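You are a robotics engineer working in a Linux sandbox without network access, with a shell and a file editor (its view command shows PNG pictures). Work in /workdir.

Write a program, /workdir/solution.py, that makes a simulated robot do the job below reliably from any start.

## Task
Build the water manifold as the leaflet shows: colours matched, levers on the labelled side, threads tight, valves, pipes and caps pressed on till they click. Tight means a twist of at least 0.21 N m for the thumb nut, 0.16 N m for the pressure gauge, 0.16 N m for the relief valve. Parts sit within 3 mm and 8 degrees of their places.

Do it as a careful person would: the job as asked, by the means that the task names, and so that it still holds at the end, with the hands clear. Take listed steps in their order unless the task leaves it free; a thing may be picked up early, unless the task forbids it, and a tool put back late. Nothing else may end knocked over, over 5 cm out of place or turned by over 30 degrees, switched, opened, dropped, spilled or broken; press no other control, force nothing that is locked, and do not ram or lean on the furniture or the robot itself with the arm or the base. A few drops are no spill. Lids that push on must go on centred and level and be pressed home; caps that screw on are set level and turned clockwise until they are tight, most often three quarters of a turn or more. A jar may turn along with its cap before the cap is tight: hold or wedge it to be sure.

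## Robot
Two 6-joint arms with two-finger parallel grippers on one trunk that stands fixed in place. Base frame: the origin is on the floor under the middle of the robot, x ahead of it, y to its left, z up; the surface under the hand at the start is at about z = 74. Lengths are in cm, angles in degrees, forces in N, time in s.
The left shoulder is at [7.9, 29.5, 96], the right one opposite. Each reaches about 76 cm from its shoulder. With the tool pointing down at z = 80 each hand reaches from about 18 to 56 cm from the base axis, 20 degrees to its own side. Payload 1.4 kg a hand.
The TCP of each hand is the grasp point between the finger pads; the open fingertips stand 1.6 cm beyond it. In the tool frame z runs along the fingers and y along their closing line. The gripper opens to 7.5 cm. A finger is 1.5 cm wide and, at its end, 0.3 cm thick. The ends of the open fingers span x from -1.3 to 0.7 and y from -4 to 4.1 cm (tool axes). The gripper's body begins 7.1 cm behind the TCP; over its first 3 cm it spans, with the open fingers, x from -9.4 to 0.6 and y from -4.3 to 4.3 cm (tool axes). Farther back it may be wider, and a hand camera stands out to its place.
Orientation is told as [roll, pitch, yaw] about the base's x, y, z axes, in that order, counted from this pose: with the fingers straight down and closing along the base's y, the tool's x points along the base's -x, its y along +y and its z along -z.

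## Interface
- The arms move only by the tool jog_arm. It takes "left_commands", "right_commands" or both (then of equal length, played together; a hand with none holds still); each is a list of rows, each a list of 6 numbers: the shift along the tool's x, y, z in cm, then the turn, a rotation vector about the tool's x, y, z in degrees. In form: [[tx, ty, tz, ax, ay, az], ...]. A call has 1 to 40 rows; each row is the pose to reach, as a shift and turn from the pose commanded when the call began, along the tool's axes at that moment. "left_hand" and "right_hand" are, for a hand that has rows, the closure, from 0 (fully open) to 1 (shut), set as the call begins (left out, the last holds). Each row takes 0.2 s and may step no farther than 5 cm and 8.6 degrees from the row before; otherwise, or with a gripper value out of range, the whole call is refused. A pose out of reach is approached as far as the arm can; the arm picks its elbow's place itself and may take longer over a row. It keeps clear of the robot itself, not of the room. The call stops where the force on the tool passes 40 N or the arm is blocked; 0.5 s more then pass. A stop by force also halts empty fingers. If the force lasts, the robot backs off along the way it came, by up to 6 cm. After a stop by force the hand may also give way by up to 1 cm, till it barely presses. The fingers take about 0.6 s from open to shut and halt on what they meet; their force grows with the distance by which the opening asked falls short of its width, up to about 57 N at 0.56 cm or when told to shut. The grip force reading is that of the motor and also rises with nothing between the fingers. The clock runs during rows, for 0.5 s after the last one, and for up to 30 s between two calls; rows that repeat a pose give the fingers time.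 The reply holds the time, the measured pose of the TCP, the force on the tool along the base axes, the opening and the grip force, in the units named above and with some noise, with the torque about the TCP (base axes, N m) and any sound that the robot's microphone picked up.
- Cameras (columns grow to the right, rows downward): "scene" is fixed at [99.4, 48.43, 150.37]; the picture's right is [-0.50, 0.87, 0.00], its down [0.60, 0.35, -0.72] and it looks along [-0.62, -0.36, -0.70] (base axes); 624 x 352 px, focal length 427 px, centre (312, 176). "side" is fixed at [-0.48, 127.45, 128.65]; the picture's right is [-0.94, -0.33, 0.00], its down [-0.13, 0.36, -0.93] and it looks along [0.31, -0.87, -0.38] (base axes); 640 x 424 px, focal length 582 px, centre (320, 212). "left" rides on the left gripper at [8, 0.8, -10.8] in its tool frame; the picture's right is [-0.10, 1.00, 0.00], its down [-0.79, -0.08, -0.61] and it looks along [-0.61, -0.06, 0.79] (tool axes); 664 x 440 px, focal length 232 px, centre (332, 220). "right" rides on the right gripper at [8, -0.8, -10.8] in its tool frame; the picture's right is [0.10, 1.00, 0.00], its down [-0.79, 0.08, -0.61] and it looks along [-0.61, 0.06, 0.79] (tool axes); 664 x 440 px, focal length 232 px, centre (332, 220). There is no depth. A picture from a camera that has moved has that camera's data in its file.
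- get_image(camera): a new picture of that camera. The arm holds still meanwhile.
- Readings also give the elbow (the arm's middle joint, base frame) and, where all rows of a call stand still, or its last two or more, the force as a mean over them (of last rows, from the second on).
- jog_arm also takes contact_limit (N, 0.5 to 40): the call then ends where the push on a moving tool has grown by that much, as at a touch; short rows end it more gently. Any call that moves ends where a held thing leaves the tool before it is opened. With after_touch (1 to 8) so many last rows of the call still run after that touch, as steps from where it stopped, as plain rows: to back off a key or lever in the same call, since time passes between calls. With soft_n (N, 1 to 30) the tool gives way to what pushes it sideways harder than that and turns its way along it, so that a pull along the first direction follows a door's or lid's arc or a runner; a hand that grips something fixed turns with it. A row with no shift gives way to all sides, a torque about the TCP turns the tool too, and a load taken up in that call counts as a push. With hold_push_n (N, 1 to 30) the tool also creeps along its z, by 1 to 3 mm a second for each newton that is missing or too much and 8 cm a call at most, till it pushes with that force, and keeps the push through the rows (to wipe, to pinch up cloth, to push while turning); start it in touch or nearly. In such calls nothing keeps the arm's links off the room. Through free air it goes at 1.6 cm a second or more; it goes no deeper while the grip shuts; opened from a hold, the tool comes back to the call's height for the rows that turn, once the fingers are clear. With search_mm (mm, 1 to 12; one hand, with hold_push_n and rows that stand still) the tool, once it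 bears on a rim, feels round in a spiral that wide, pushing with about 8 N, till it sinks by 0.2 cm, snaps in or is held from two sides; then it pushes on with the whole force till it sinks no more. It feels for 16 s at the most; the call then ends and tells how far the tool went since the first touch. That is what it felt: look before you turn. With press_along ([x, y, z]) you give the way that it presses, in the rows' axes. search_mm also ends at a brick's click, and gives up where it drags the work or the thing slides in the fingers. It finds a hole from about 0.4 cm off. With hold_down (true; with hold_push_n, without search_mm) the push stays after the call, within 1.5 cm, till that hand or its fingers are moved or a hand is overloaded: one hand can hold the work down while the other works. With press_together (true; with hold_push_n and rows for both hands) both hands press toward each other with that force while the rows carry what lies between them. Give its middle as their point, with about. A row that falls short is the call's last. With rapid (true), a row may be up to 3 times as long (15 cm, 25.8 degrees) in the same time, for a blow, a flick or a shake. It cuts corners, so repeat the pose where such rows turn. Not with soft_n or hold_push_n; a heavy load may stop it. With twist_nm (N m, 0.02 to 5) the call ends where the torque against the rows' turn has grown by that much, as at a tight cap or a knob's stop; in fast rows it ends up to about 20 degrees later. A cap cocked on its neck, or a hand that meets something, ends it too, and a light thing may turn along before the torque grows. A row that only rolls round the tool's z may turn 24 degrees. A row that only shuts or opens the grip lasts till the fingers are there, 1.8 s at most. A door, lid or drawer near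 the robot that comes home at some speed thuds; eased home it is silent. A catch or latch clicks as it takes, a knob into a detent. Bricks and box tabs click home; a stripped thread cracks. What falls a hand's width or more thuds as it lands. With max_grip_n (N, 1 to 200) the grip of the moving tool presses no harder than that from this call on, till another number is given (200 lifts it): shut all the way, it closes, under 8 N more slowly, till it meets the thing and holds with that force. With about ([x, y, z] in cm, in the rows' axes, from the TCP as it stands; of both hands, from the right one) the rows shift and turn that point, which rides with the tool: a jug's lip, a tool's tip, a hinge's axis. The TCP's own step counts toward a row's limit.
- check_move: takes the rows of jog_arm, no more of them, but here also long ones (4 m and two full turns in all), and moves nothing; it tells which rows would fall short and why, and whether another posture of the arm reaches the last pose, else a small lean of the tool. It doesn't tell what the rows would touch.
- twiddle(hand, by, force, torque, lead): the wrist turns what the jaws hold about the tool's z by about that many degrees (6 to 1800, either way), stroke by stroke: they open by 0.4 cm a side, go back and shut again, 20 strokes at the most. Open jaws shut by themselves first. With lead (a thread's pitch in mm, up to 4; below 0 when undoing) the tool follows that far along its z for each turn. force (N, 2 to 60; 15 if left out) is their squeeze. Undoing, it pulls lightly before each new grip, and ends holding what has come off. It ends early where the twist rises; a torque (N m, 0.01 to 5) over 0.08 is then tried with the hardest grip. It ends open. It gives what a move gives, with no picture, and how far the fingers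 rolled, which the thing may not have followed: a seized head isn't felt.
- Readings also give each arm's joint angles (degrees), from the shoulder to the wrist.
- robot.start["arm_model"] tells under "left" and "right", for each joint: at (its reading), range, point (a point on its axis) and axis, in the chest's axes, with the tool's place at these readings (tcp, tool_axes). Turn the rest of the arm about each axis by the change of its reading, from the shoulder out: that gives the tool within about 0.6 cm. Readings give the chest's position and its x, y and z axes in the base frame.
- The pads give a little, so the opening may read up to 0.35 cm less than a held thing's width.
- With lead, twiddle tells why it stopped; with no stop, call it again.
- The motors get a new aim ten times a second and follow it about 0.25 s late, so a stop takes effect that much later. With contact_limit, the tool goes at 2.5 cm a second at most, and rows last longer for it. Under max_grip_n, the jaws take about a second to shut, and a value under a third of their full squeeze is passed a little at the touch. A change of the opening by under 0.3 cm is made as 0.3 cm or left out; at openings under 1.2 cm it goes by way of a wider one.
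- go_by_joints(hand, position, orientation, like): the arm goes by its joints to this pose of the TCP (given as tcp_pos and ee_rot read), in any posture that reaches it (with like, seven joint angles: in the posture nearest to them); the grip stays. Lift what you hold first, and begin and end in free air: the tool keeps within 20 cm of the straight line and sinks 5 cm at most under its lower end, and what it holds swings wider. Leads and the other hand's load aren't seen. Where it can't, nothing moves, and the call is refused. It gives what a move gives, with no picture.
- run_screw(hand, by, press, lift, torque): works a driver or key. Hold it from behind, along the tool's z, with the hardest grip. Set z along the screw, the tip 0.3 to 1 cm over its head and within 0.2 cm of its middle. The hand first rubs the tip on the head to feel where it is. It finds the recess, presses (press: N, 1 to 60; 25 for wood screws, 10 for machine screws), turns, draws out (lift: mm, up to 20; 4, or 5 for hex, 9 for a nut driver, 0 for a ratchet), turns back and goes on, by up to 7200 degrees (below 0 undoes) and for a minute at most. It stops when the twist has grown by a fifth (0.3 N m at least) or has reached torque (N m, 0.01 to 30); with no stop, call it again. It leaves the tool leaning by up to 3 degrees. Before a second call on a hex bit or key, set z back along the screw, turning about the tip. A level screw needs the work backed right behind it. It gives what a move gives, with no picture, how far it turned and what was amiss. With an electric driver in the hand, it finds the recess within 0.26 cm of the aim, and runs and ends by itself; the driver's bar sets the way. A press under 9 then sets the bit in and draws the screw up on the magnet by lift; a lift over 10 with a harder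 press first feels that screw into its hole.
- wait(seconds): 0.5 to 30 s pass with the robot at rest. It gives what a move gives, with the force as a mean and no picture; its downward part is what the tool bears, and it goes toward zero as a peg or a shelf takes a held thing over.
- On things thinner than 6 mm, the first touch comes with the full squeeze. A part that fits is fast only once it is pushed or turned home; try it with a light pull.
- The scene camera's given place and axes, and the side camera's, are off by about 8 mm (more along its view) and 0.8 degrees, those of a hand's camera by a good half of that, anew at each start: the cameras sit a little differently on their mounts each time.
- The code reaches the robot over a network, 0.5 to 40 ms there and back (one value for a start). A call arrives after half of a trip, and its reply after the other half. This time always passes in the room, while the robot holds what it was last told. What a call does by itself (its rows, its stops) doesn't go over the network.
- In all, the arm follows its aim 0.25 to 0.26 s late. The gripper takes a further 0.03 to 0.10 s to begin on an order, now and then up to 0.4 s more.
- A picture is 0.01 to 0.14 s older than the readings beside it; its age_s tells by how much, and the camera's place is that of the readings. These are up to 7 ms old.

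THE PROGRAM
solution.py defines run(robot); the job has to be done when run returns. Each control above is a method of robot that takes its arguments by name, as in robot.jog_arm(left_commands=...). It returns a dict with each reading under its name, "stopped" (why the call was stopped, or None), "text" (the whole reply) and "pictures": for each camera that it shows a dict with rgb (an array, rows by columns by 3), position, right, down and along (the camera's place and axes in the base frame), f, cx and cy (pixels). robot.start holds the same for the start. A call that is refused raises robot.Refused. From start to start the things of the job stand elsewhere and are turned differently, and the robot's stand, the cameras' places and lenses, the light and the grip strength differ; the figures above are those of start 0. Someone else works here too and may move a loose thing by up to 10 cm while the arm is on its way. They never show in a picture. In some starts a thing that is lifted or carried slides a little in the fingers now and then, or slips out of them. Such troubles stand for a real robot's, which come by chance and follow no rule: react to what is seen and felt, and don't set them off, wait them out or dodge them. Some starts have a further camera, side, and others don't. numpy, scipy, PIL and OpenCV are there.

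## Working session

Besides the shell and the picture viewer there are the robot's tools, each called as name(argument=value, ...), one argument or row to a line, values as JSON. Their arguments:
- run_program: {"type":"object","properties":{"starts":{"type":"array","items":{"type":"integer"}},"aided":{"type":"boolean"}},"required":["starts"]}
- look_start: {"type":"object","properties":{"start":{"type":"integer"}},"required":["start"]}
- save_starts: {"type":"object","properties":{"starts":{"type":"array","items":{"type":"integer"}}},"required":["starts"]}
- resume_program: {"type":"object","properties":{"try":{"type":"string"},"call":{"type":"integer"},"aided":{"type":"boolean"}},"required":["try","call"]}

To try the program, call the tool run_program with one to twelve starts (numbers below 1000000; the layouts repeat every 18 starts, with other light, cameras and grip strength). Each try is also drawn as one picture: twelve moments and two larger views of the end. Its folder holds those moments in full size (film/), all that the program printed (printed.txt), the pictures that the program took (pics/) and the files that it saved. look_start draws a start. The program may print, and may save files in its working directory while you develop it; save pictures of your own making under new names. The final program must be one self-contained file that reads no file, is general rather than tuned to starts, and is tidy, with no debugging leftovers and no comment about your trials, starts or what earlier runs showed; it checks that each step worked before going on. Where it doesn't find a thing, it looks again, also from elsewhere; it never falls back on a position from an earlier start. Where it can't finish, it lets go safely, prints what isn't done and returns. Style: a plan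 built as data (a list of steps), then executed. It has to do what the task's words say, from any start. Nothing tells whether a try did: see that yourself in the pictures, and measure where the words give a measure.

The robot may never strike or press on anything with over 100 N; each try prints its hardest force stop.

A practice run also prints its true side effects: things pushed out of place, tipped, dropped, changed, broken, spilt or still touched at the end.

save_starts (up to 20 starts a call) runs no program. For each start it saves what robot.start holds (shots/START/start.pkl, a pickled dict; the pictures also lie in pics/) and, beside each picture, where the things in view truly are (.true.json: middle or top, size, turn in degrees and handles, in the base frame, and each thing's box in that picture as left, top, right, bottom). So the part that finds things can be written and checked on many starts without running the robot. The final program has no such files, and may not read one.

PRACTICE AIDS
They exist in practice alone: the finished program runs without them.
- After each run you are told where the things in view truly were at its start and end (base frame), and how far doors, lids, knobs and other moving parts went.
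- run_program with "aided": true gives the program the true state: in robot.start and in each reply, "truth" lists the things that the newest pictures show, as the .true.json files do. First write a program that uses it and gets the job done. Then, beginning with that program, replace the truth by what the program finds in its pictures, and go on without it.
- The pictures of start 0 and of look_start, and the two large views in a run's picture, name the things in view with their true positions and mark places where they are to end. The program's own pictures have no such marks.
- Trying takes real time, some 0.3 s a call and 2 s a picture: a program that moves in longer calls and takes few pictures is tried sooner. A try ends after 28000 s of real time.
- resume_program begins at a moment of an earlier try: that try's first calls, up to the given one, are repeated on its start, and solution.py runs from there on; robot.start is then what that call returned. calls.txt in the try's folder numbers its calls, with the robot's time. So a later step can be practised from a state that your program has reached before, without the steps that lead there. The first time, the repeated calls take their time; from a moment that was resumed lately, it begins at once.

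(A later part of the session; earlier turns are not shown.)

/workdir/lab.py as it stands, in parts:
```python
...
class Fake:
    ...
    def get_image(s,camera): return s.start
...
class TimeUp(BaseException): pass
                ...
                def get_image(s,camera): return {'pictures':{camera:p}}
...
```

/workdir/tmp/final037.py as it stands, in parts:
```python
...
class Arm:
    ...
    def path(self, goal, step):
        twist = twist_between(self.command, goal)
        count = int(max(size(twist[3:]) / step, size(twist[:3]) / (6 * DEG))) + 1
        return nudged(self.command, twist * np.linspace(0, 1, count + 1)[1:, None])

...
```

View /workdir/tmp/b.png

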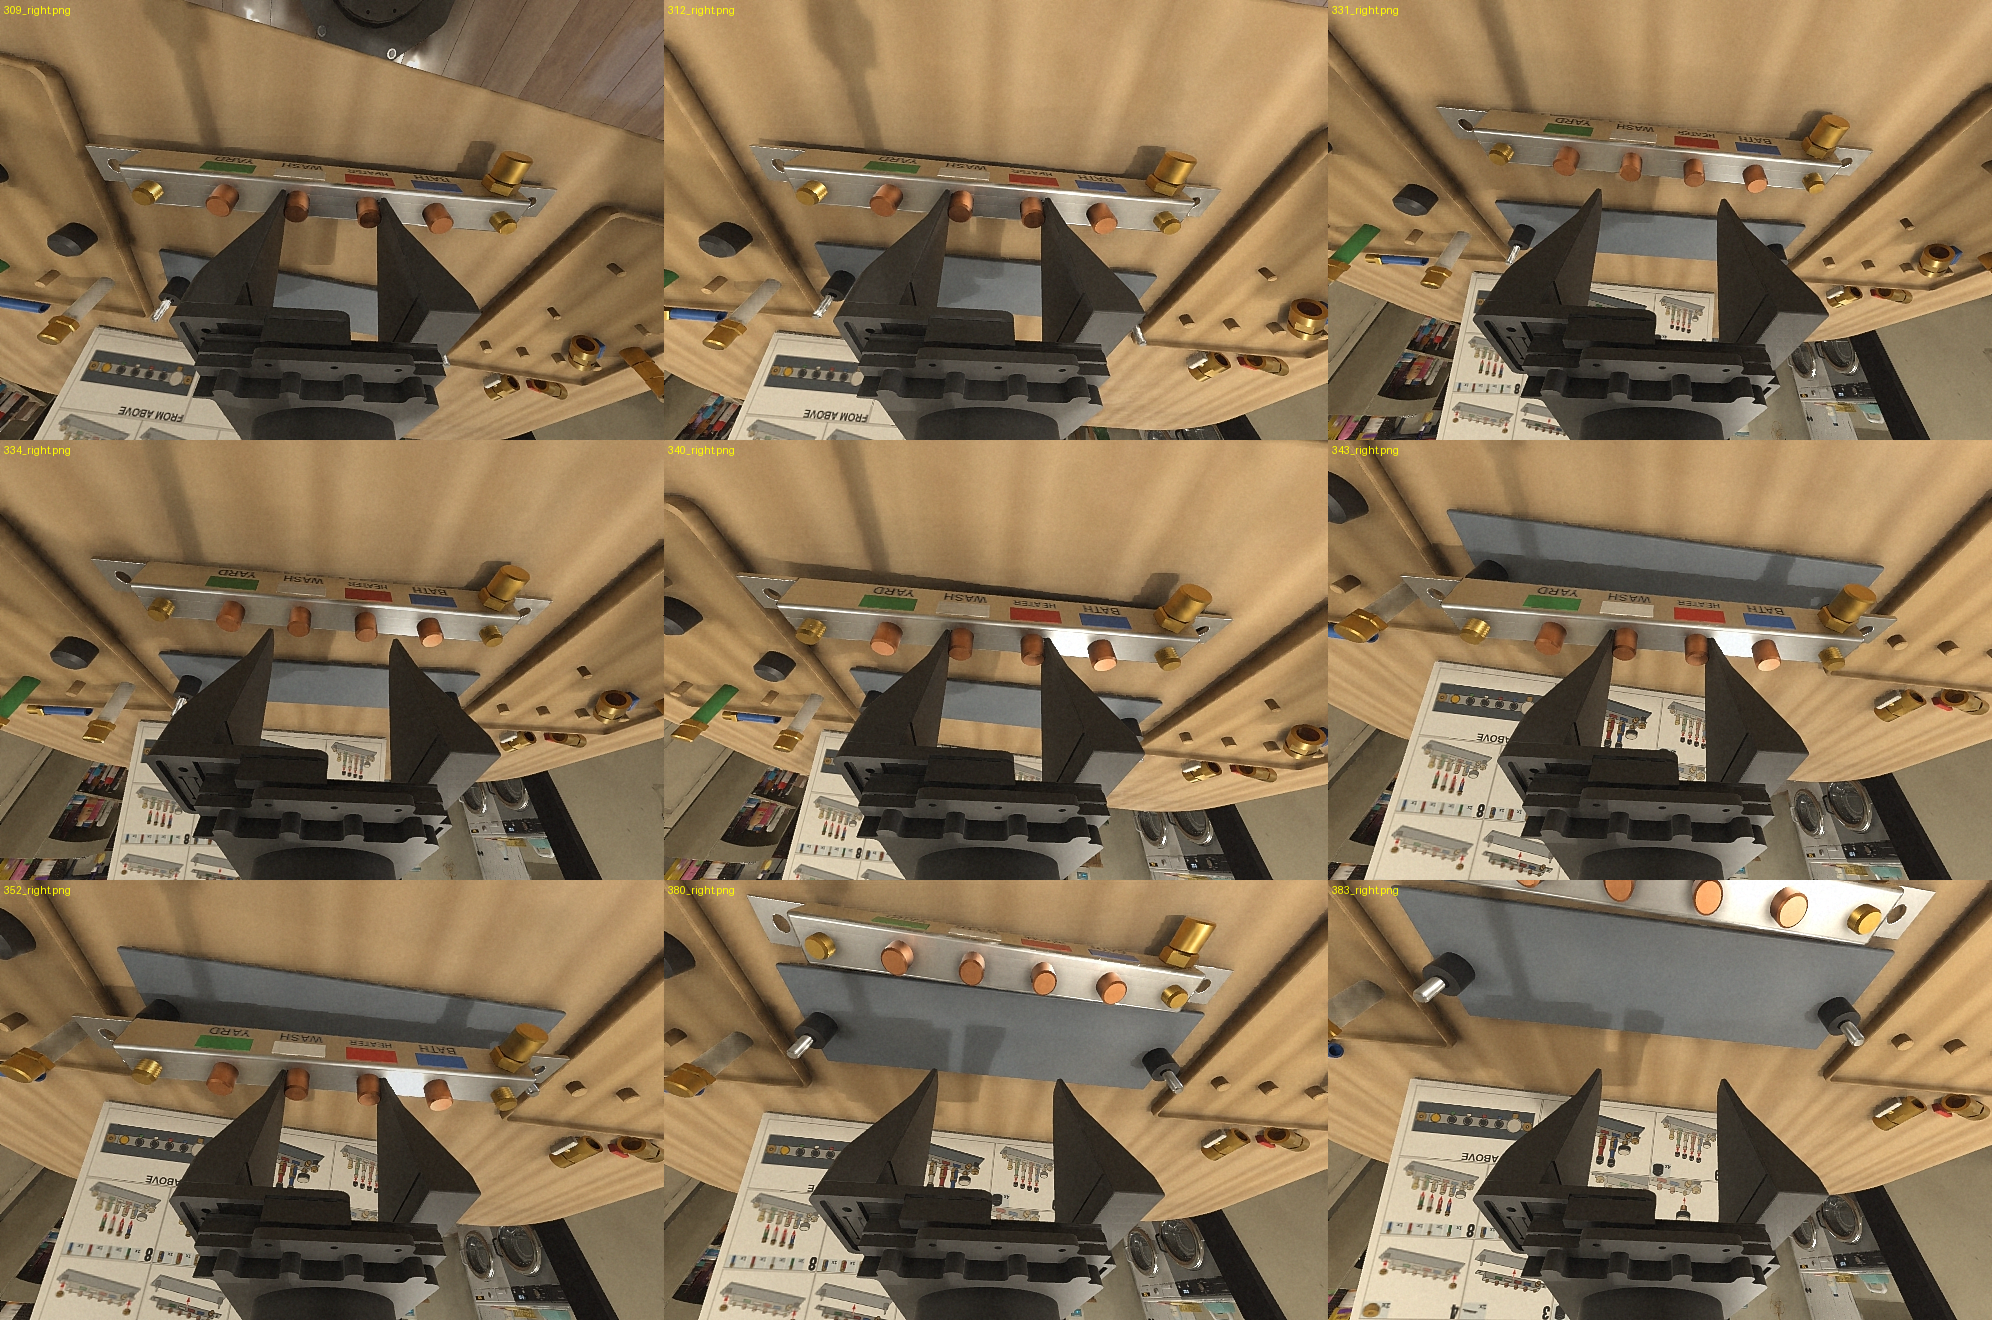

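```bash
cd /workdir; cat tmp/end.py; ./py tmp/end.py 037 148 149 150 151 152 153 154 155 156 157 158; cat lab.py | head -150
```

```text
"""tiles the last hand pictures of each run of a batch"""
import sys,glob,os,cv2,numpy as np
rows=[]
for run in sorted(glob.glob(f'/workdir/runs/{sys.argv[1]}_start*')):
    if len(sys.argv)>2 and run.split('start')[-1] not in sys.argv[2:]: continue
    P=sorted(glob.glob(run+'/pics/*.png'),key=lambda p:int(os.path.basename(p).split('_')[0]))
    ims=[cv2.imread(p) for p in (P[-4],P[-1])]
    im=np.hstack([i[40:400,12:652] for i in ims]); cv2.putText(im,run[-12:],(5,20),0,.7,(0,255,255),2); rows.append(im)
cv2.imwrite('/workdir/tmp/b.png',np.vstack(rows))
"""dev harness: logging, checkpoints, fake robot for offline planning"""
import sys,os,pickle,time,traceback
sys.path.insert(0,'/workdir')
import sol,rec
from sol import *
np.set_printoptions(precision=2,suppress=True,linewidth=190)
BYNAME={k.name:k for k in STOCK}
_LOG=[None]; ROBOT=[None]
def log(*a):
    if _LOG[0] is None: _LOG[0]=open('dbg.txt','a')
    print(f'[{ROBOT[0].n if ROBOT[0] else 0}]',*a,file=_LOG[0],flush=True)
class P(pickle.Pickler):
    def persistent_id(s,o):
        if isinstance(o,Kind): return ('kind',o.name)
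        if isinstance(o,(rec.Rec,Replay)): return ('robot',)
class U(pickle.Unpickler):
    def persistent_load(s,p): return BYNAME[p[1]] if p[0]=='kind' else ROBOT[0]
def save(obj,name): P(open(name,'wb')).dump(obj)
def load(name):
    r=U(open(name,'rb')).load()
    if isinstance(r,tuple) and hasattr(r[1],'scene'):
        for k,v in r[1].shunned.items(): v[:]=[x for x in v if isinstance(x,tuple)]
        for a in r[1].arms:
            if a.palette and len(a.palette.table)<COLOURS:
                t=a.palette.table; a.palette.table=np.vstack([t,np.maximum(t[BRASS],t[[BLACK,BRIGHT]].max(0)//2)])
    return r
BIG=set()
def pack(*item):
    with open('pack.pkl','ab') as f: pickle.dump(item,f)
class PackP(P):
    def persistent_id(s,o):
        if isinstance(o,np.ndarray) and o.nbytes>2e5:
            import zlib; h=zlib.crc32(o.tobytes())
            if h not in BIG: BIG.add(h); pack('big',h,zlib.compress(pickle.dumps(o),3))
            return ('big',h)
        return P.persistent_id(s,o)
def checkpoint(state,tag=''):
    import io,zlib; b=io.BytesIO(); PackP(b).dump((ROBOT[0].n,state)); pack('ck',ROBOT[0].n,zlib.compress(b.getvalue(),3)); log('checkpoint',tag)
def picture(im):
    import cv2
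    if isinstance(ROBOT[0],Replay): cv2.imwrite(f'z_{ROBOT[0].n:04d}.png',im[:,:,::-1])
    else: pack('z',ROBOT[0].n,cv2.imencode('.jpg',np.ascontiguousarray(im[:,:,::-1]),[cv2.IMWRITE_JPEG_QUALITY,88])[1].tobytes())
def unpack(run):
    import io,zlib,cv2; big={}
    class V(U):
        def persistent_load(s,p): return big[p[1]] if p[0]=='big' else U.persistent_load(s,p)
    with open(run+'/pack.pkl','rb') as f:
        while True:
            try: k,n,b=pickle.load(f)
            except (EOFError,pickle.UnpicklingError): break
            if k=='big': big[n]=pickle.loads(zlib.decompress(b))
            elif k=='ck': save(V(io.BytesIO(zlib.decompress(b))).load(),f'{run}/ck_{n}.pkl')
            else: cv2.imwrite(f'{run}/z_{n:04d}.png',cv2.imdecode(np.frombuffer(b,np.uint8),1))
def begin(robot):
    """wraps the robot; gives the saved state when resumed"""
    ROBOT[0]=rec.Rec(robot)
    if robot.start['time']>0:
        n,state=load(open('/workdir/resume.txt').read().strip()); ROBOT[0].n=n
        return ROBOT[0],state
    return ROBOT[0],None
class Fake:
    """a robot that stands still, for offline planning"""
    def __init__(s,start=0): s.start=pickle.load(open(f'/workdir/shots/{start}/start.pkl','rb'))
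    def wait(s,**k): return s.start
    def get_image(s,camera): return s.start
def tw(a,b):
    d=twist_between(a,b); return np.r_[d[:3]/DEG,d[3:]]
def debug(shot,bodies,p,tag='',half=4.5):
    import show,cv2
    if ROBOT[0] is None: return
    im=np.hstack([show.zoom(shot,[],p,half,300),show.zoom(shot,bodies,p,half,300)])
    cv2.putText(im,tag,(50,14),0,.5,(0,255,255),1); picture(im)
LAST={}; FORCE={}; PLATE0=[None]
def heard(r): return ' '.join(l for l in r['text'].split('\n') if l.startswith('heard'))
def log_force(arm,F,r):
    FORCE[arm.side]=F; LAST[0]=r
    if ROBOT[0]: watch_yaws(r)
    if r.get('time',0)>CAP_S[0]: raise TimeUp()
    if ROBOT[0] and (r.get('stopped') and 'twist' not in r['stopped'] or heard(r) and 'snap' not in heard(r)): log('   !!',arm.side,r.get('stopped'),heard(r),F)
def force(arm): return 'F'+str(FORCE[arm.side].round(0))
def truth(arm,kind=None):
    """true places of things of the held kind that are near the tool, from the plate's middle"""
    kind=kind or (arm.held and arm.held.kind); T=LAST[0].get('truth') or []
    for t in T:
        if 'plate' in t['name']: PLATE0[0]=np.array([*t['centre'][:2],74])
    if not kind or PLATE0[0] is None: return ''
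    c=[t for t in T if t['name']==kind.name and size(np.array(t['centre'])-arm.told[:3,3])<12]
    if not c: return ''
    t=min(c,key=lambda t:size(np.array(t['centre'])-arm.told[:3,3]))
    return 'T(%.1f %.1f %.1f t%d y%d)'%(*(np.array(t['centre'])-PLATE0[0])[:2],t['foot_top_z'][0]-74,t['tilt'],t['yaw'])
def log_plan(costs,hops,n):
    if hops>1: log('  plan failed: start',np.isfinite(costs[0]).sum((1,2)),'goal',np.isfinite(costs[1]).sum((1,2)),'stops',len(costs)-2,'checked',n)
def lean(T): return round(np.degrees(np.arccos(-T[2,2].clip(-1,1)))*np.sign(T[2,0]))
def carry_text(c): return f"{c.arm.side[0]} w{c.grasp.grip.width} {lean(c.start@c.grasp.frame)}>{lean(c.end@c.grasp.frame)}"+(' SHOVE' if c.shove else '')+('' if c.final else f" stop{c.end[:2,3].round()}{'u' if c.end[2,2]>.9 else ''}")
def log_carry(fitting,part,c): log(' carry',part.kind.name,part.centre,round(part.frame[2,2],2),carry_text(c))
T0=time.time()
def rss():
    import resource; return resource.getrusage(resource.RUSAGE_SELF).ru_maxrss//1024
def log_step(job,fitting):
    if ROBOT[0]: checkpoint(job,f'== {fitting.name} sim {LAST[0]["time"] if LAST else 0}')
def log_trouble(fitting,t): log('TROUBLE',fitting and fitting.name,t,'' if isinstance(t,Trouble) else traceback.format_exc())
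def log_survey(job,shots):
    log('survey',len(shots),'missing',[k.name for k in job.scene.missing()],'trays',{k:tw(job.scene.plate,v)[2:5] for k,v in job.scene.trays.items()})
def true_part(part):
    c=[t for t in LAST[0].get('truth') or [] if t['name']==part.kind.name]
    if not c: return ''
    t=min(c,key=lambda t:size(np.array(t['centre'])-part.centre)); return f"TRUE {t['centre']} tilt {t['tilt']}"
DROP=[0]; RNG=np.random.default_rng(os.getpid())
def debug_drop(arm):
    if not DROP[0]: return
    DROP[0]-=1; tool=shifted(arm.tool,[*RNG.uniform(-2,2,2),RNG.uniform(0,2)]); sc=arm.scene
    things=[apply(f,s.centre) for k,f in sc.trays.items() for s in PEGS[k]]+[apply(f,p) for f in sc.trays.values() for p in [(13.8,0,0),(0,12.3,0),(0,-12.3,0),(5,12.3,0),(-5,-12.3,0),(-5,12.3,0),(5,-12.3,0)]]
    things=sorted(things,key=lambda p:size(p-arm.load[:3,3])+RNG.uniform(0,8))
    for p,a in itertools.product(things,RNG.permutation([-45,-30,-15,0,30])):
        t=tool@pose(rotation=about(Y,a*DEG)); c=apply(t@arm.hold,arm.held.kind.middle); low=apply(t@arm.hold,arm.held.kind.corners)[:,2].min()
        t=shifted(t,[*(p-c)[:2]+RNG.uniform(-1,1,2),77.5-low]); j=arm.solve(t)
        if arm.chain.margin(j)>3*DEG and arm.gap_at(j,sc.obstacles(arm.held),arm.width+1.5)>1: arm.travel(t); break
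    log(' DROP',arm.held.kind.name,arm.load[:3,3],'tilt',round(np.degrees(np.arccos(arm.load[2,2].clip(-1,1)))))
    arm.play([arm.command]*2,arm.width+1.5); arm.shift(3*Z); arm.check(arm.play([arm.command]*3,0.0))
def true_yaw(kind):
    T=LAST[0].get('truth') or []; p=[t for t in T if 'plate' in t['name']]; c=[t for t in T if t['name']==kind.name]
    return f"TRUE {(c[0]['yaw']-p[0]['yaw']+180)%360-180:.1f} (plate {p[0]['yaw']})" if p and c else ''
YAWS={}
def watch_yaws(r):
    for t in r.get('truth') or []:
        if 'lever' in t['name'] and 79.7<t['foot_top_z'][0]<80.1:
            if abs(YAWS.get(t['name'],999)-t['yaw'])>2: log('   YAW',t['name'],t['yaw']); YAWS[t['name']]=t['yaw']
def debug_examine(shots,found,part):
    import show,cv2
    if ROBOT[0] is None: return
    im=np.hstack([show.zoom(sh,[f.body for f in found],part.centre,4.5,200) for sh in shots]); picture(np.pad(im,((0,100),(0,0),(0,0))))
def mode():
    m=dict(l.split() for l in open('/workdir/drops.txt') if l.strip()); return m.get(os.getcwd().split('start')[-1],'')
def debug_twist(job,fitting,goal):
    if ROBOT[0] and mode()=='twist' and fitting.name.startswith('valve') and fitting.name not in job.parts:
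        goal[:]=goal@pose(rotation=about(Z,[12,-9,0,20][fitting.port]*DEG))
class TimeUp(BaseException): pass
CAP_S=[4400]
for _n in 'true_yaw debug_examine debug_twist true_part debug_drop log tw debug heard log_force force truth log_plan log_carry log_step log_trouble log_survey'.split(): setattr(sol,_n,globals()[_n])
def replay_shot(run,n,arm):
    """the Shot that arm.look() gave at call n of a recorded run"""
    import dev
    for m,cam,p,last in dev.shots(run):
        if m==n:
            p=dict(p); p['rgb']=dev.rgb(p)
            class R:
                def wait(s,**k): return last
                def get_image(s,camera): return {'pictures':{camera:p}}
            arm.robot=R(); arm.joints=None; sh=arm.look(); return sh,p.get('truth')
def main(robot,steps=None,only=None):
```

```bash
cd /workdir; sed -n 150,200p lab.py; cat > tmp/end2.py <<'E'
"""tiles the scene's last frame and the last hand picture of each run of a batch"""
import sys,glob,os,cv2,numpy as np
tiles=[]
for run in sorted(glob.glob(f'/workdir/runs/{sys.argv[1]}_start*')):
    if len(sys.argv)>2 and run.split('start')[-1] not in sys.argv[2:]: continue
    P=sorted(glob.glob(run+'/pics/*.png'),key=lambda p:int(os.path.basename(p).split('_')[0]))
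    im=cv2.imread(P[-2])[40:360,12:652].copy(); cv2.putText(im,run[-12:],(5,20),0,.7,(0,255,255),2); tiles.append(im)
while len(tiles)%3: tiles.append(tiles[0]*0)
cv2.imwrite('/workdir/tmp/b.png',np.vstack([np.hstack(tiles[i:i+3]) for i in range(0,len(tiles),3)]))
E
./py tmp/end2.py 037 148 149 150 151 152 153 154 155 156 157 158; ls runs/037_start148/film
```

```text
def main(robot,steps=None,only=None):
    """like sol.run, but resumable"""
    robot,job=begin(robot)
    try:
        try:
            if job is None: job=Job(robot); job.prepare(); checkpoint(job,f'prepared real {time.time()-T0:.0f} cpu {time.process_time():.0f}')
            if mode()=='drop':
                CAP_S[0]=2400; job.labels=list(LABELLED); steps=0
                K=[VALVES['blue'],PIPES['red'],RELIEF,VALVES['red'],NUT,PIPES['blue'],VALVES['white'],CAP,GAUGE,VALVES['green'],PIPES['white'],SPACER,CAP,NUT]
                for k,kind in enumerate(np.roll(K,-3*int(os.getcwd()[-1]))):
                    DROP[0]=2; f=Fitting(f'drop {k} {kind.name}',kind,'plate',0,PLATE_TOP,Loose(1.0,0.6))
                    for _ in range(7):
                        try:
                            log_step(job,f); spot=apply(job.scene.plate,((k%2)*4.6-2.3,(k//2-3)*4.2,PLATE_TOP)); goal=pose(spot)
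                            p=job.loose_part(kind,pose(job.scene.plate[:3,3]+40*X) if DROP[0]==2 else goal) 
                            if DROP[0]<2: p=min([q for q in job.scene.parts if q.kind is kind],key=lambda q:q.frame[2,2]-2*q.unsure)
                            c=job.fetch(f,p,goal); set_down(c.arm,c.end); c.arm.look(); log(' PUT',true_part(p)); break
                        except FAULTS as t: log_trouble(f,t); job.tidy_up()
            for step in PLAN[:steps]: job.do([f for f in step if only is None or f.name in only])
        except Trouble as t: log('GIVING UP',t)
        job.finish(); checkpoint(job,f'END real {time.time()-T0:.0f} cpu {time.process_time():.0f} sim {LAST[0]["time"]} rss {rss()} done {len(job.done)}')
    except TimeUp: log('TIME UP')
    except Exception: log('CRASH',traceback.format_exc())
class Replay:
    """feeds a recorded run's replies back, from call n on"""
    class Refused(Exception): pass
    def __init__(s,run,n=0):
        import dev
        s.L={x[0]:x for x in rec.load(run)}; s.n=n; s.pics={(m,c):p for m,c,p,l in dev.shots(run)}
        s.start=s.L[0][3]
    def __getattr__(s,name):
        if name.startswith('__'): raise AttributeError(name)
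        def call(**kw):
            import dev
            s.n+=1; n,nm,k,r=s.L[s.n]; assert nm==name,(n,nm,name)
            if name=='get_image': r=dict(r); c=kw['camera']; p=dict(s.pics[n,c]); p['rgb']=dev.rgb(p); r['pictures']={c:p}
            return r
        return call
def offline(run,ck=None):
    """a Job (or None) wired to a replay of a run; logs go to stdout"""
    run=run if '/' in run else __import__('glob').glob('/workdir/runs/'+run)[0]
    ROBOT[0]=Replay(run,ck or 0); _LOG[0]=sys.stdout; os.makedirs('/workdir/tmp/off',exist_ok=True); run=os.path.abspath(run)
    job=load(f'{run}/ck_{ck}.pkl')[1] if ck else None
    os.chdir('/workdir/tmp/off'); os.system('rm -f z_*.png'); return job
00_0s.png
01_55s.png
02_141s.png
03_241s.png
04_374s.png
05_576s.png
06_889s.png
07_1102s.png
08_1364s.png
09_1682s.png
10_2293s.png
11_2599s.png
```

View /workdir/tmp/b.png

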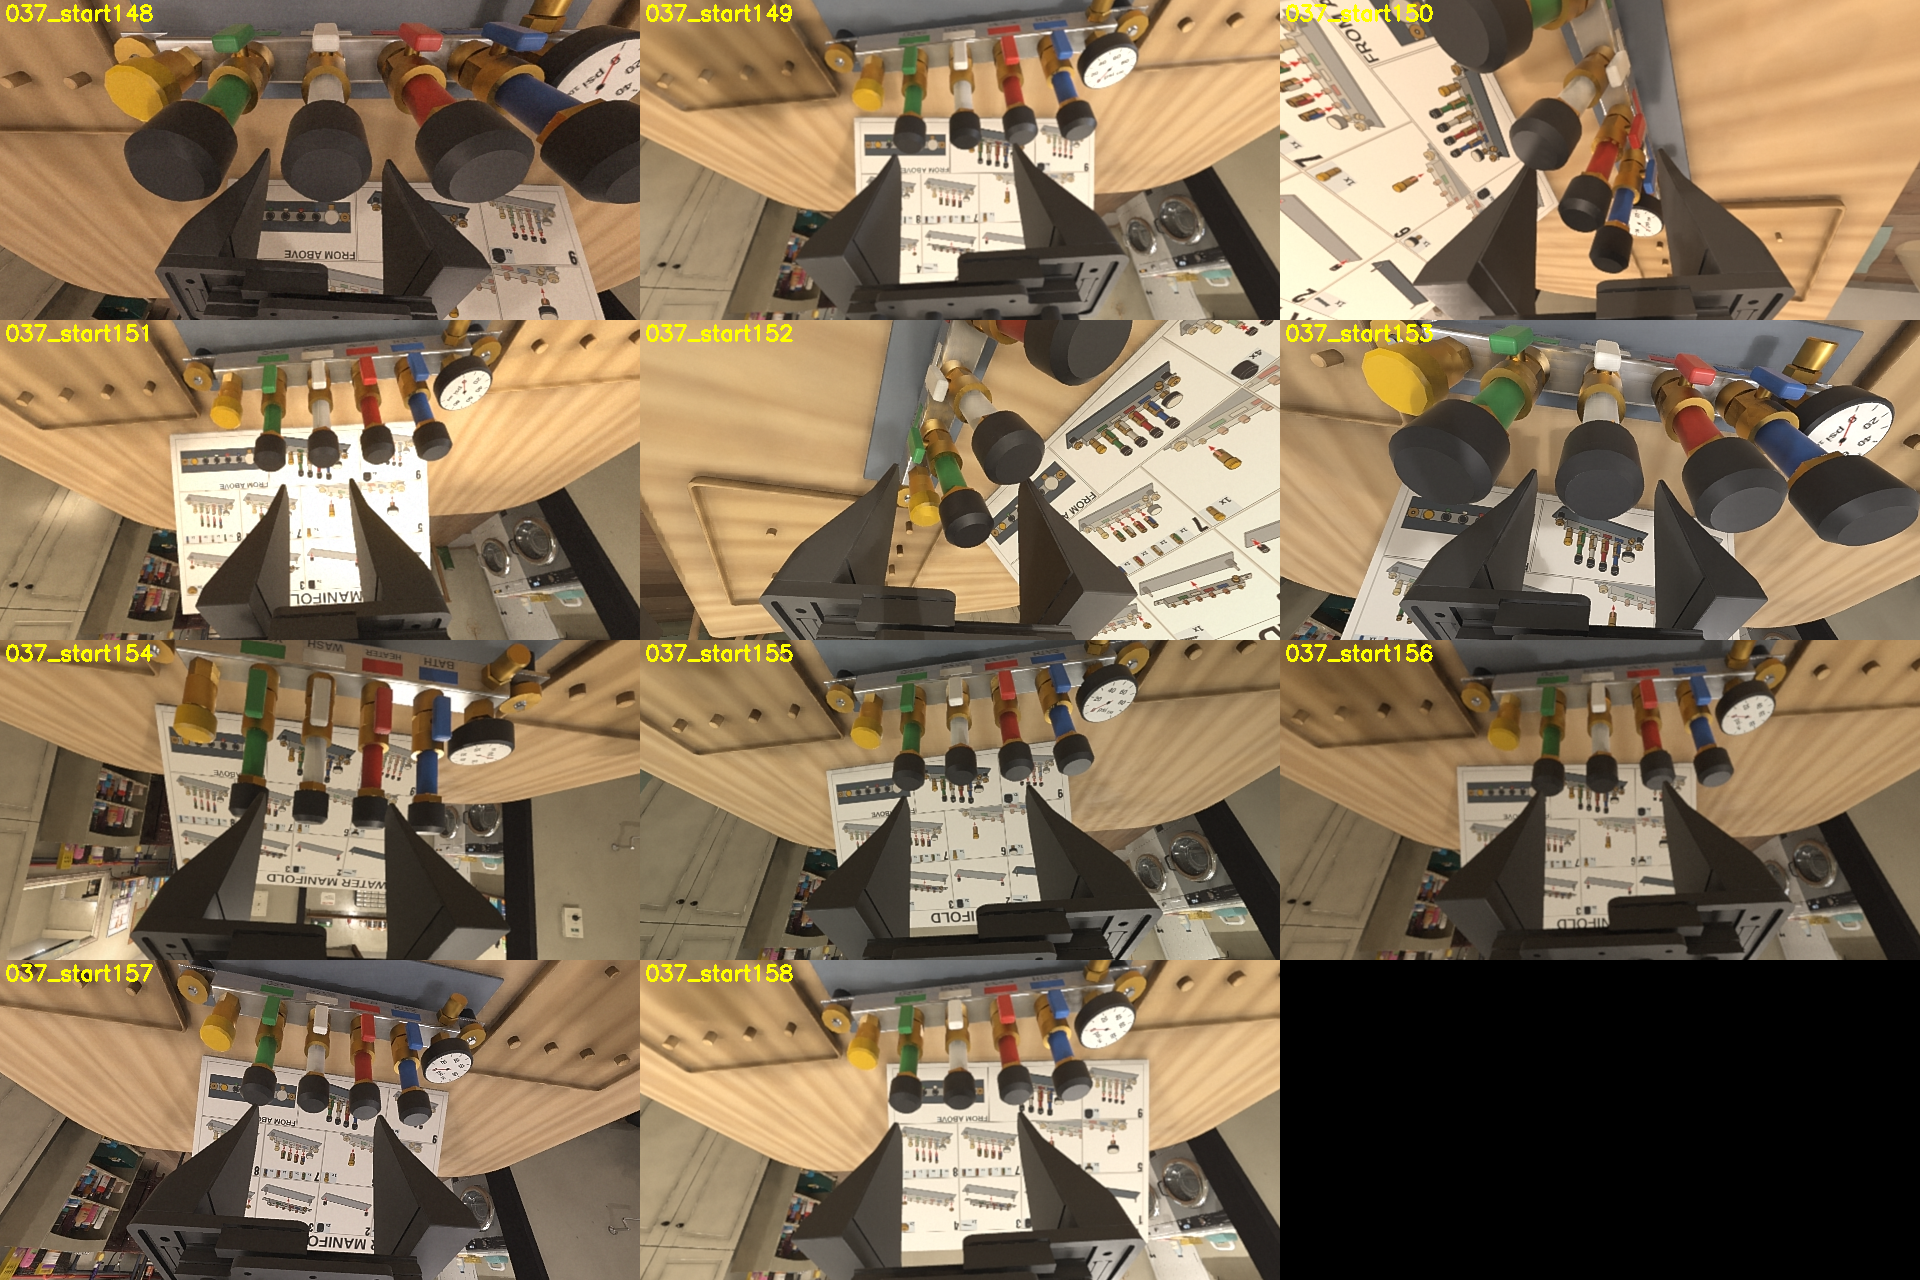

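```bash
cd /workdir; cp tmp/stub_solution.py solution.py; sed -i 's/^CAP_S=\[4400\]/CAP_S=[560]/' lab.py; cat solution.py
```

```text
import sys; sys.path.insert(0,"/workdir")
import lab
def run(robot):
    lab.main(robot)
```

run_program(
  starts=[159,157],
  aided=true,
)

```text
start 159: the program ran to its end; ended at 561 s after 374 calls; force stops 0; side effects: mf nut0 is still touched; picture: runs/038_start159/film.png
truly, at the start (base frame, cm): mounting plate middle [45.5, -1.0, 76.7], turned -90.0 degrees; manifold bar middle [28.4, -1.8, 76.1], turned -82.0 degrees; spacer sleeve middle [28.3, 32.3, 75.5], turned -47.0 degrees; spacer sleeve middle [29.6, 25.1, 75.5], turned 94.0 degrees; thumb nut middle [29.2, 41.5, 75.2], turned 101.0 degrees; thumb nut middle [35.2, 45.5, 74.8], turned 128.0 degrees; blue lever valve middle [44.5, 34.8, 75.4], turned 129.0 degrees; blue pipe middle [55.8, -38.4, 74.9], turned -6.0 degrees; test cap middle [41.0, -25.1, 75.5], turned -90.0 degrees; red lever valve middle [56.8, 39.7, 75.0], turned -18.0 degrees; red pipe middle [36.5, -50.5, 74.9], turned 91.0 degrees; test cap middle [35.1, -30.0, 75.5], turned -7.0 degrees; white lever valve middle [58.8, 32.5, 75.0], turned -94.0 degrees; white pipe middle [48.5, -25.1, 77.8], turned -90.0 degrees; test cap middle [40.4, -40.8, 75.5], turned 92.0 degrees; green lever valve middle [44.4, 42.8, 76.9], turned 160.0 degrees
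truly, at the end (base frame, cm): mounting plate middle [45.5, -1.0, 76.7], turned -90.0 degrees; manifold bar middle [44.2, -1.1, 79.2], turned -90.0 degrees; spacer sleeve middle [45.5, -16.3, 76.0], turned -47.0 degrees; spacer sleeve middle [45.5, 14.1, 76.0], turned 79.0 degrees; thumb nut middle [45.5, 14.2, 78.6], turned -141.0 degrees; thumb nut middle [35.2, 45.5, 74.8], turned 128.0 degrees; blue lever valve middle [44.5, 34.8, 75.5], turned 129.0 degrees; blue pipe middle [55.8, -38.4, 74.9], turned -6.0 degrees; test cap middle [41.0, -25.1, 75.5], turned -90.0 degrees; red lever valve middle [56.8, 39.7, 75.0], turned -18.0 degrees; red pipe middle [36.5, -50.5, 74.9], turned 91.0 degrees; test cap middle [35.1, -30.0, 75.5], turned -7.0 degrees; white lever valve middle [58.8, 32.5, 75.0], turned -94.0 degrees; white pipe middle [48.5, -25.1, 77.8], turned -90.0 degrees; test cap middle [40.4, -40.8, 75.5], turned 92.0 degrees; green lever valve middle [44.4, 42.8, 76.9], turned 160.0 degrees

start 157: the program ran to its end; ended at 562 s after 361 calls; force stops 0; side effects: mf nut1 is still touched; picture: runs/038_start157/film.png
truly, at the start (base frame, cm): mounting plate middle [45.5, -1.0, 76.7], turned -90.0 degrees; manifold bar middle [28.4, -1.8, 76.1], turned -83.0 degrees; spacer sleeve middle [41.1, 37.4, 75.5], turned -134.0 degrees; spacer sleeve middle [33.5, 33.3, 75.5], turned -91.0 degrees; thumb nut middle [38.9, 47.7, 74.8], turned -107.0 degrees; thumb nut middle [39.0, 25.5, 75.2], turned -90.0 degrees; blue lever valve middle [56.3, 41.6, 75.0], turned -3.0 degrees; blue pipe middle [48.5, -30.7, 77.8], turned -90.0 degrees; test cap middle [41.0, -25.1, 75.5], turned -90.0 degrees; red lever valve middle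 [45.7, 35.0, 75.5], turned -1.0 degrees; red pipe middle [50.9, -47.4, 74.9], turned -87.0 degrees; test cap middle [31.9, -25.8, 75.5], turned 7.0 degrees; white lever valve middle [47.5, 23.1, 76.9], turned -90.0 degrees; white pipe middle [48.5, -25.1, 77.8], turned -90.0 degrees; test cap middle [41.0, -36.3, 75.5], turned -90.0 degrees; green lever valve middle [56.7, 31.1, 75.0], turned -3.0 degrees
truly, at the end (base frame, cm): mounting plate middle [45.5, -1.0, 76.7], turned -90.0 degrees; manifold bar middle [44.2, -1.1, 79.2], turned -90.0 degrees; spacer sleeve middle [45.5, -16.3, 76.0], turned -179.0 degrees; spacer sleeve middle [45.6, 14.2, 76.0], turned -140.0 degrees; thumb nut middle [38.9, 47.7, 74.8], turned -107.0 degrees; thumb nut middle [45.5, 14.2, 78.4], turned -148.0 degrees; blue lever valve middle [56.3, 41.6, 75.0], turned -3.0 degrees; blue pipe middle [48.5, -30.7, 77.8], turned -90.0 degrees; test cap middle [41.0, -25.1, 75.5], turned -90.0 degrees; red lever valve middle [45.6, 35.0, 75.5], turned -1.0 degrees; red pipe middle [50.9, -47.4, 74.9], turned -87.0 degrees; test cap middle [31.9, -25.8, 75.5], turned 7.0 degrees; white lever valve middle [47.5, 23.1, 76.9], turned -90.0 degrees; white pipe middle [48.5, -25.1, 77.8], turned -90.0 degrees; test cap middle [41.0, -36.3, 75.5], turned -90.0 degrees; green lever valve middle [56.7, 31.1, 75.0], turned -3.0 degrees
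```

```bash
cd /workdir; cat > solution.py <<'E'
def run(robot):
    s=robot.start
    print({k:v for k,v in s.items() if k.startswith(('right_','left_')) and 'elbow' not in k})
    for cam in ('right','left','scene','side'):
        try: r=robot.get_image(camera=cam)
        except Exception as e: continue
        print(cam,[t for t in r.get('truth',[]) if 'bar' in t['name'] or 'plate' in t['name']])
E
```

```text
(no output)
```

resume_program(
  try="037_start159",
  call=329,
  aided=true,
)

```text
start 159: the program ran to its end; ended at 425 s after 4 calls; force stops 0; side effects: mf bar is still touched; picture: runs/039_start159/film.png
truly, at the start (base frame, cm): mounting plate middle [45.5, -1.0, 76.7], turned -90.0 degrees; manifold bar middle [28.4, -1.8, 76.1], turned -82.0 degrees; spacer sleeve middle [28.3, 32.3, 75.5], turned -47.0 degrees; spacer sleeve middle [29.6, 25.1, 75.5], turned 94.0 degrees; thumb nut middle [29.2, 41.5, 75.2], turned 101.0 degrees; thumb nut middle [35.2, 45.5, 74.8], turned 128.0 degrees; blue lever valve middle [44.5, 34.8, 75.4], turned 129.0 degrees; blue pipe middle [55.8, -38.4, 74.9], turned -6.0 degrees; test cap middle [41.0, -25.1, 75.5], turned -90.0 degrees; red lever valve middle [56.8, 39.7, 75.0], turned -18.0 degrees; red pipe middle [36.5, -50.5, 74.9], turned 91.0 degrees; test cap middle [35.1, -30.0, 75.5], turned -7.0 degrees; white lever valve middle [58.8, 32.5, 75.0], turned -94.0 degrees; white pipe middle [48.5, -25.1, 77.8], turned -90.0 degrees; test cap middle [40.4, -40.8, 75.5], turned 92.0 degrees; green lever valve middle [44.4, 42.8, 76.9], turned 160.0 degrees
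truly, at the end (base frame, cm): mounting plate middle [45.5, -1.0, 76.7], turned -90.0 degrees; manifold bar middle [43.0, -1.5, 80.5], turned -89.0 degrees; spacer sleeve middle [45.5, -16.2, 76.0], turned -78.0 degrees; spacer sleeve middle [45.6, 14.2, 76.0], turned 109.0 degrees; thumb nut middle [29.2, 41.5, 75.2], turned 101.0 degrees; thumb nut middle [35.2, 45.5, 74.8], turned 128.0 degrees; blue lever valve middle [44.5, 34.8, 75.4], turned 129.0 degrees; blue pipe middle [55.8, -38.4, 74.9], turned -6.0 degrees; test cap middle [41.0, -25.1, 75.5], turned -90.0 degrees; red lever valve middle [56.8, 39.7, 75.0], turned -18.0 degrees; red pipe middle [36.5, -50.5, 74.9], turned 91.0 degrees; test cap middle [35.1, -30.0, 75.5], turned -7.0 degrees; white lever valve middle [58.8, 32.5, 75.0], turned -94.0 degrees; white pipe middle [48.5, -25.1, 77.8], turned -90.0 degrees; test cap middle [40.4, -40.8, 75.5], turned 92.0 degrees; green lever valve middle [44.4, 42.8, 76.9], turned 160.0 degrees
{'left_tcp_pos': [27.28, 42.51, 97.83], 'left_ee_rot': [0.7, -0.2, 19.6], 'left_ft_force': [0.3, -0.8, 0.0], 'left_moment': [-0.05, -0.02, 0.02], 'left_width': 7.51, 'left_gripper_force': 0.1, 'left_joint angles': [-28.4, 3.6, 0.0, 101.3, 74.9, 90.7, -8.9], 'right_tcp_pos': [44.06, -2.11, 82.88], 'right_ee_rot': [-3.5, -8.9, 1.5], 'right_ft_force': [2.1, 4.7, 5.5], 'right_moment': [-1.03, -0.08, 0.04], 'right_width': 5.94, 'right_gripper_force': 52.0, 'right_joint angles': [36.0, 55.0, 0.0, 57.5, 62.1, 97.9, 34.4]}
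right [{'name': 'mounting plate', 'centre': [45.5, -1.0, 76.7], 'size': [33.6, 9.0, 5.5], 'yaw': -90.0, 'tilt': 0, 'foot_top_z': [74.0, 79.5]}, {'name': 'manifold bar', 'centre': [43.0, -1.5, 80.5], 'size': [33.2, 5.2, 4.3], 'yaw': -89.0, 'tilt': 4, 'foot_top_z': [77.1, 84.0]}]
left [{'name': 'mounting plate', 'centre': [45.5, -1.0, 76.7], 'size': [33.6, 9.0, 5.5], 'yaw': -90.0, 'tilt': 0, 'foot_top_z': [74.0, 79.5]}, {'name': 'manifold bar', 'centre': [43.0, -1.5, 80.5], 'size': [33.2, 5.2, 4.3], 'yaw': -89.0, 'tilt': 4, 'foot_top_z': [77.1, 84.0]}]
scene [{'name': 'mounting plate', 'centre': [45.5, -1.0, 76.7], 'size': [33.6, 9.0, 5.5], 'yaw': -90.0, 'tilt': 0, 'foot_top_z': [74.0, 79.5]}, {'name': 'manifold bar', 'centre': [43.0, -1.5, 80.5], 'size': [33.2, 5.2, 4.3], 'yaw': -89.0, 'tilt': 4, 'foot_top_z': [77.1, 84.0]}]
side [{'name': 'mounting plate', 'centre': [45.5, -1.0, 76.7], 'size': [33.6, 9.0, 5.5], 'yaw': -90.0, 'tilt': 0, 'foot_top_z': [74.0, 79.5]}, {'name': 'manifold bar', 'centre': [43.0, -1.5, 80.5], 'size': [33.2, 5.2, 4.3], 'yaw': -89.0, 'tilt': 4, 'foot_top_z': [77.1, 84.0]}]
```

resume_program(
  try="037_start159",
  call=337,
  aided=true,
)

```text
start 159: the program ran to its end; ended at 434 s after 4 calls; force stops 0; side effects: mf bar is still touched; picture: runs/040_start159/film.png
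truly, at the start (base frame, cm): mounting plate middle [45.5, -1.0, 76.7], turned -90.0 degrees; manifold bar middle [28.4, -1.8, 76.1], turned -82.0 degrees; spacer sleeve middle [28.3, 32.3, 75.5], turned -47.0 degrees; spacer sleeve middle [29.6, 25.1, 75.5], turned 94.0 degrees; thumb nut middle [29.2, 41.5, 75.2], turned 101.0 degrees; thumb nut middle [35.2, 45.5, 74.8], turned 128.0 degrees; blue lever valve middle [44.5, 34.8, 75.4], turned 129.0 degrees; blue pipe middle [55.8, -38.4, 74.9], turned -6.0 degrees; test cap middle [41.0, -25.1, 75.5], turned -90.0 degrees; red lever valve middle [56.8, 39.7, 75.0], turned -18.0 degrees; red pipe middle [36.5, -50.5, 74.9], turned 91.0 degrees; test cap middle [35.1, -30.0, 75.5], turned -7.0 degrees; white lever valve middle [58.8, 32.5, 75.0], turned -94.0 degrees; white pipe middle [48.5, -25.1, 77.8], turned -90.0 degrees; test cap middle [40.4, -40.8, 75.5], turned 92.0 degrees; green lever valve middle [44.4, 42.8, 76.9], turned 160.0 degrees
truly, at the end (base frame, cm): mounting plate middle [45.5, -1.0, 76.7], turned -90.0 degrees; manifold bar middle [42.5, -1.0, 79.3], turned -89.0 degrees; spacer sleeve middle [45.5, -16.1, 76.0], turned -78.0 degrees; spacer sleeve middle [45.5, 14.3, 76.0], turned 108.0 degrees; thumb nut middle [29.2, 41.5, 75.2], turned 101.0 degrees; thumb nut middle [35.2, 45.5, 74.8], turned 128.0 degrees; blue lever valve middle [44.5, 34.8, 75.4], turned 129.0 degrees; blue pipe middle [55.8, -38.4, 74.9], turned -6.0 degrees; test cap middle [41.0, -25.1, 75.5], turned -90.0 degrees; red lever valve middle [56.8, 39.7, 75.0], turned -18.0 degrees; red pipe middle [36.5, -50.5, 74.9], turned 91.0 degrees; test cap middle [35.1, -30.0, 75.5], turned -7.0 degrees; white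 lever valve middle [58.8, 32.5, 75.0], turned -94.0 degrees; white pipe middle [48.5, -25.1, 77.8], turned -90.0 degrees; test cap middle [40.4, -40.8, 75.5], turned 92.0 degrees; green lever valve middle [44.4, 42.8, 76.9], turned 160.0 degrees
{'left_tcp_pos': [27.27, 42.51, 97.84], 'left_ee_rot': [0.7, -0.2, 19.6], 'left_ft_force': [0.2, -0.8, 0.0], 'left_moment': [-0.05, -0.02, 0.02], 'left_width': 7.51, 'left_gripper_force': 0.1, 'left_joint angles': [-28.4, 3.6, 0.0, 101.3, 74.9, 90.7, -8.9], 'right_tcp_pos': [43.45, -1.6, 81.68], 'right_ee_rot': [0.2, -7.3, 0.2], 'right_ft_force': [1.0, 0.7, 1.1], 'right_moment': [-0.12, 0.0, 0.04], 'right_width': 5.94, 'right_gripper_force': 51.8, 'right_joint angles': [35.5, 54.2, 0.0, 61.9, 57.9, 94.0, 35.1]}
right [{'name': 'mounting plate', 'centre': [45.5, -1.0, 76.7], 'size': [33.6, 9.0, 5.5], 'yaw': -90.0, 'tilt': 0, 'foot_top_z': [74.0, 79.5]}, {'name': 'manifold bar', 'centre': [42.5, -1.0, 79.3], 'size': [33.2, 5.2, 4.3], 'yaw': -89.0, 'tilt': 2, 'foot_top_z': [77.1, 81.5]}]
left [{'name': 'mounting plate', 'centre': [45.5, -1.0, 76.7], 'size': [33.6, 9.0, 5.5], 'yaw': -90.0, 'tilt': 0, 'foot_top_z': [74.0, 79.5]}, {'name': 'manifold bar', 'centre': [42.5, -1.0, 79.3], 'size': [33.2, 5.2, 4.3], 'yaw': -89.0, 'tilt': 2, 'foot_top_z': [77.1, 81.5]}]
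scene [{'name': 'mounting plate', 'centre': [45.5, -1.0, 76.7], 'size': [33.6, 9.0, 5.5], 'yaw': -90.0, 'tilt': 0, 'foot_top_z': [74.0, 79.5]}, {'name': 'manifold bar', 'centre': [42.5, -1.0, 79.3], 'size': [33.2, 5.2, 4.3], 'yaw': -89.0, 'tilt': 2, 'foot_top_z': [77.1, 81.5]}]
side [{'name': 'mounting plate', 'centre': [45.5, -1.0, 76.7], 'size': [33.6, 9.0, 5.5], 'yaw': -90.0, 'tilt': 0, 'foot_top_z': [74.0, 79.5]}, {'name': 'manifold bar', 'centre': [42.5, -1.0, 79.3], 'size': [33.2, 5.2, 4.3], 'yaw': -89.0, 'tilt': 2, 'foot_top_z': [77.1, 81.5]}]
```

resume_program(
  try="037_start159",
  call=318,
  aided=true,
)

```text
start 159: the program ran to its end; ended at 417 s after 4 calls; force stops 0; side effects: mf bar is still touched; picture: runs/041_start159/film.png
truly, at the start (base frame, cm): mounting plate middle [45.5, -1.0, 76.7], turned -90.0 degrees; manifold bar middle [28.4, -1.8, 76.1], turned -82.0 degrees; spacer sleeve middle [28.3, 32.3, 75.5], turned -47.0 degrees; spacer sleeve middle [29.6, 25.1, 75.5], turned 94.0 degrees; thumb nut middle [29.2, 41.5, 75.2], turned 101.0 degrees; thumb nut middle [35.2, 45.5, 74.8], turned 128.0 degrees; blue lever valve middle [44.5, 34.8, 75.4], turned 129.0 degrees; blue pipe middle [55.8, -38.4, 74.9], turned -6.0 degrees; test cap middle [41.0, -25.1, 75.5], turned -90.0 degrees; red lever valve middle [56.8, 39.7, 75.0], turned -18.0 degrees; red pipe middle [36.5, -50.5, 74.9], turned 91.0 degrees; test cap middle [35.1, -30.0, 75.5], turned -7.0 degrees; white lever valve middle [58.8, 32.5, 75.0], turned -94.0 degrees; white pipe middle [48.5, -25.1, 77.8], turned -90.0 degrees; test cap middle [40.4, -40.8, 75.5], turned 92.0 degrees; green lever valve middle [44.4, 42.8, 76.9], turned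 160.0 degrees
truly, at the end (base frame, cm): mounting plate middle [45.5, -1.0, 76.7], turned -90.0 degrees; manifold bar middle [43.0, -1.5, 81.3], turned -89.0 degrees; spacer sleeve middle [45.5, -16.1, 76.0], turned -78.0 degrees; spacer sleeve middle [45.6, 14.1, 76.0], turned 109.0 degrees; thumb nut middle [29.2, 41.5, 75.2], turned 101.0 degrees; thumb nut middle [35.2, 45.5, 74.8], turned 128.0 degrees; blue lever valve middle [44.5, 34.8, 75.4], turned 129.0 degrees; blue pipe middle [55.8, -38.4, 74.9], turned -6.0 degrees; test cap middle [41.0, -25.1, 75.5], turned -90.0 degrees; red lever valve middle [56.8, 39.7, 75.0], turned -18.0 degrees; red pipe middle [36.5, -50.5, 74.9], turned 91.0 degrees; test cap middle [35.1, -30.0, 75.5], turned -7.0 degrees; white lever valve middle [58.8, 32.5, 75.0], turned -94.0 degrees; white pipe middle [48.5, -25.1, 77.8], turned -90.0 degrees; test cap middle [40.4, -40.8, 75.5], turned 92.0 degrees; green lever valve middle [44.4, 42.8, 76.9], turned 160.0 degrees
{'left_tcp_pos': [27.28, 42.51, 97.83], 'left_ee_rot': [0.7, -0.2, 19.6], 'left_ft_force': [0.3, -0.8, 0.0], 'left_moment': [-0.05, -0.02, 0.02], 'left_width': 7.51, 'left_gripper_force': 0.1, 'left_joint angles': [-28.4, 3.6, 0.0, 101.2, 74.9, 90.7, -8.8], 'right_tcp_pos': [44.3, -2.12, 83.75], 'right_ee_rot': [-1.4, -7.9, 0.2], 'right_ft_force': [-1.3, 0.4, -4.9], 'right_moment': [-0.23, 0.03, 0.29], 'right_width': 5.94, 'right_gripper_force': 51.9, 'right_joint angles': [35.0, 54.7, 0.0, 56.0, 63.6, 95.7, 34.6]}
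right [{'name': 'mounting plate', 'centre': [45.5, -1.0, 76.7], 'size': [33.6, 9.0, 5.5], 'yaw': -90.0, 'tilt': 0, 'foot_top_z': [74.0, 79.5]}, {'name': 'manifold bar', 'centre': [43.0, -1.5, 81.3], 'size': [33.2, 5.2, 4.3], 'yaw': -89.0, 'tilt': 4, 'foot_top_z': [78.5, 84.2]}]
left [{'name': 'mounting plate', 'centre': [45.5, -1.0, 76.7], 'size': [33.6, 9.0, 5.5], 'yaw': -90.0, 'tilt': 0, 'foot_top_z': [74.0, 79.5]}, {'name': 'manifold bar', 'centre': [43.0, -1.5, 81.3], 'size': [33.2, 5.2, 4.3], 'yaw': -89.0, 'tilt': 4, 'foot_top_z': [78.5, 84.2]}]
scene [{'name': 'mounting plate', 'centre': [45.5, -1.0, 76.7], 'size': [33.6, 9.0, 5.5], 'yaw': -90.0, 'tilt': 0, 'foot_top_z': [74.0, 79.5]}, {'name': 'manifold bar', 'centre': [43.0, -1.5, 81.3], 'size': [33.2, 5.2, 4.3], 'yaw': -89.0, 'tilt': 4, 'foot_top_z': [78.5, 84.2]}]
side [{'name': 'mounting plate', 'centre': [45.5, -1.0, 76.7], 'size': [33.6, 9.0, 5.5], 'yaw': -90.0, 'tilt': 0, 'foot_top_z': [74.0, 79.5]}, {'name': 'manifold bar', 'centre': [43.0, -1.5, 81.3], 'size': [33.2, 5.2, 4.3], 'yaw': -89.0, 'tilt': 4, 'foot_top_z': [78.5, 84.2]}]
```

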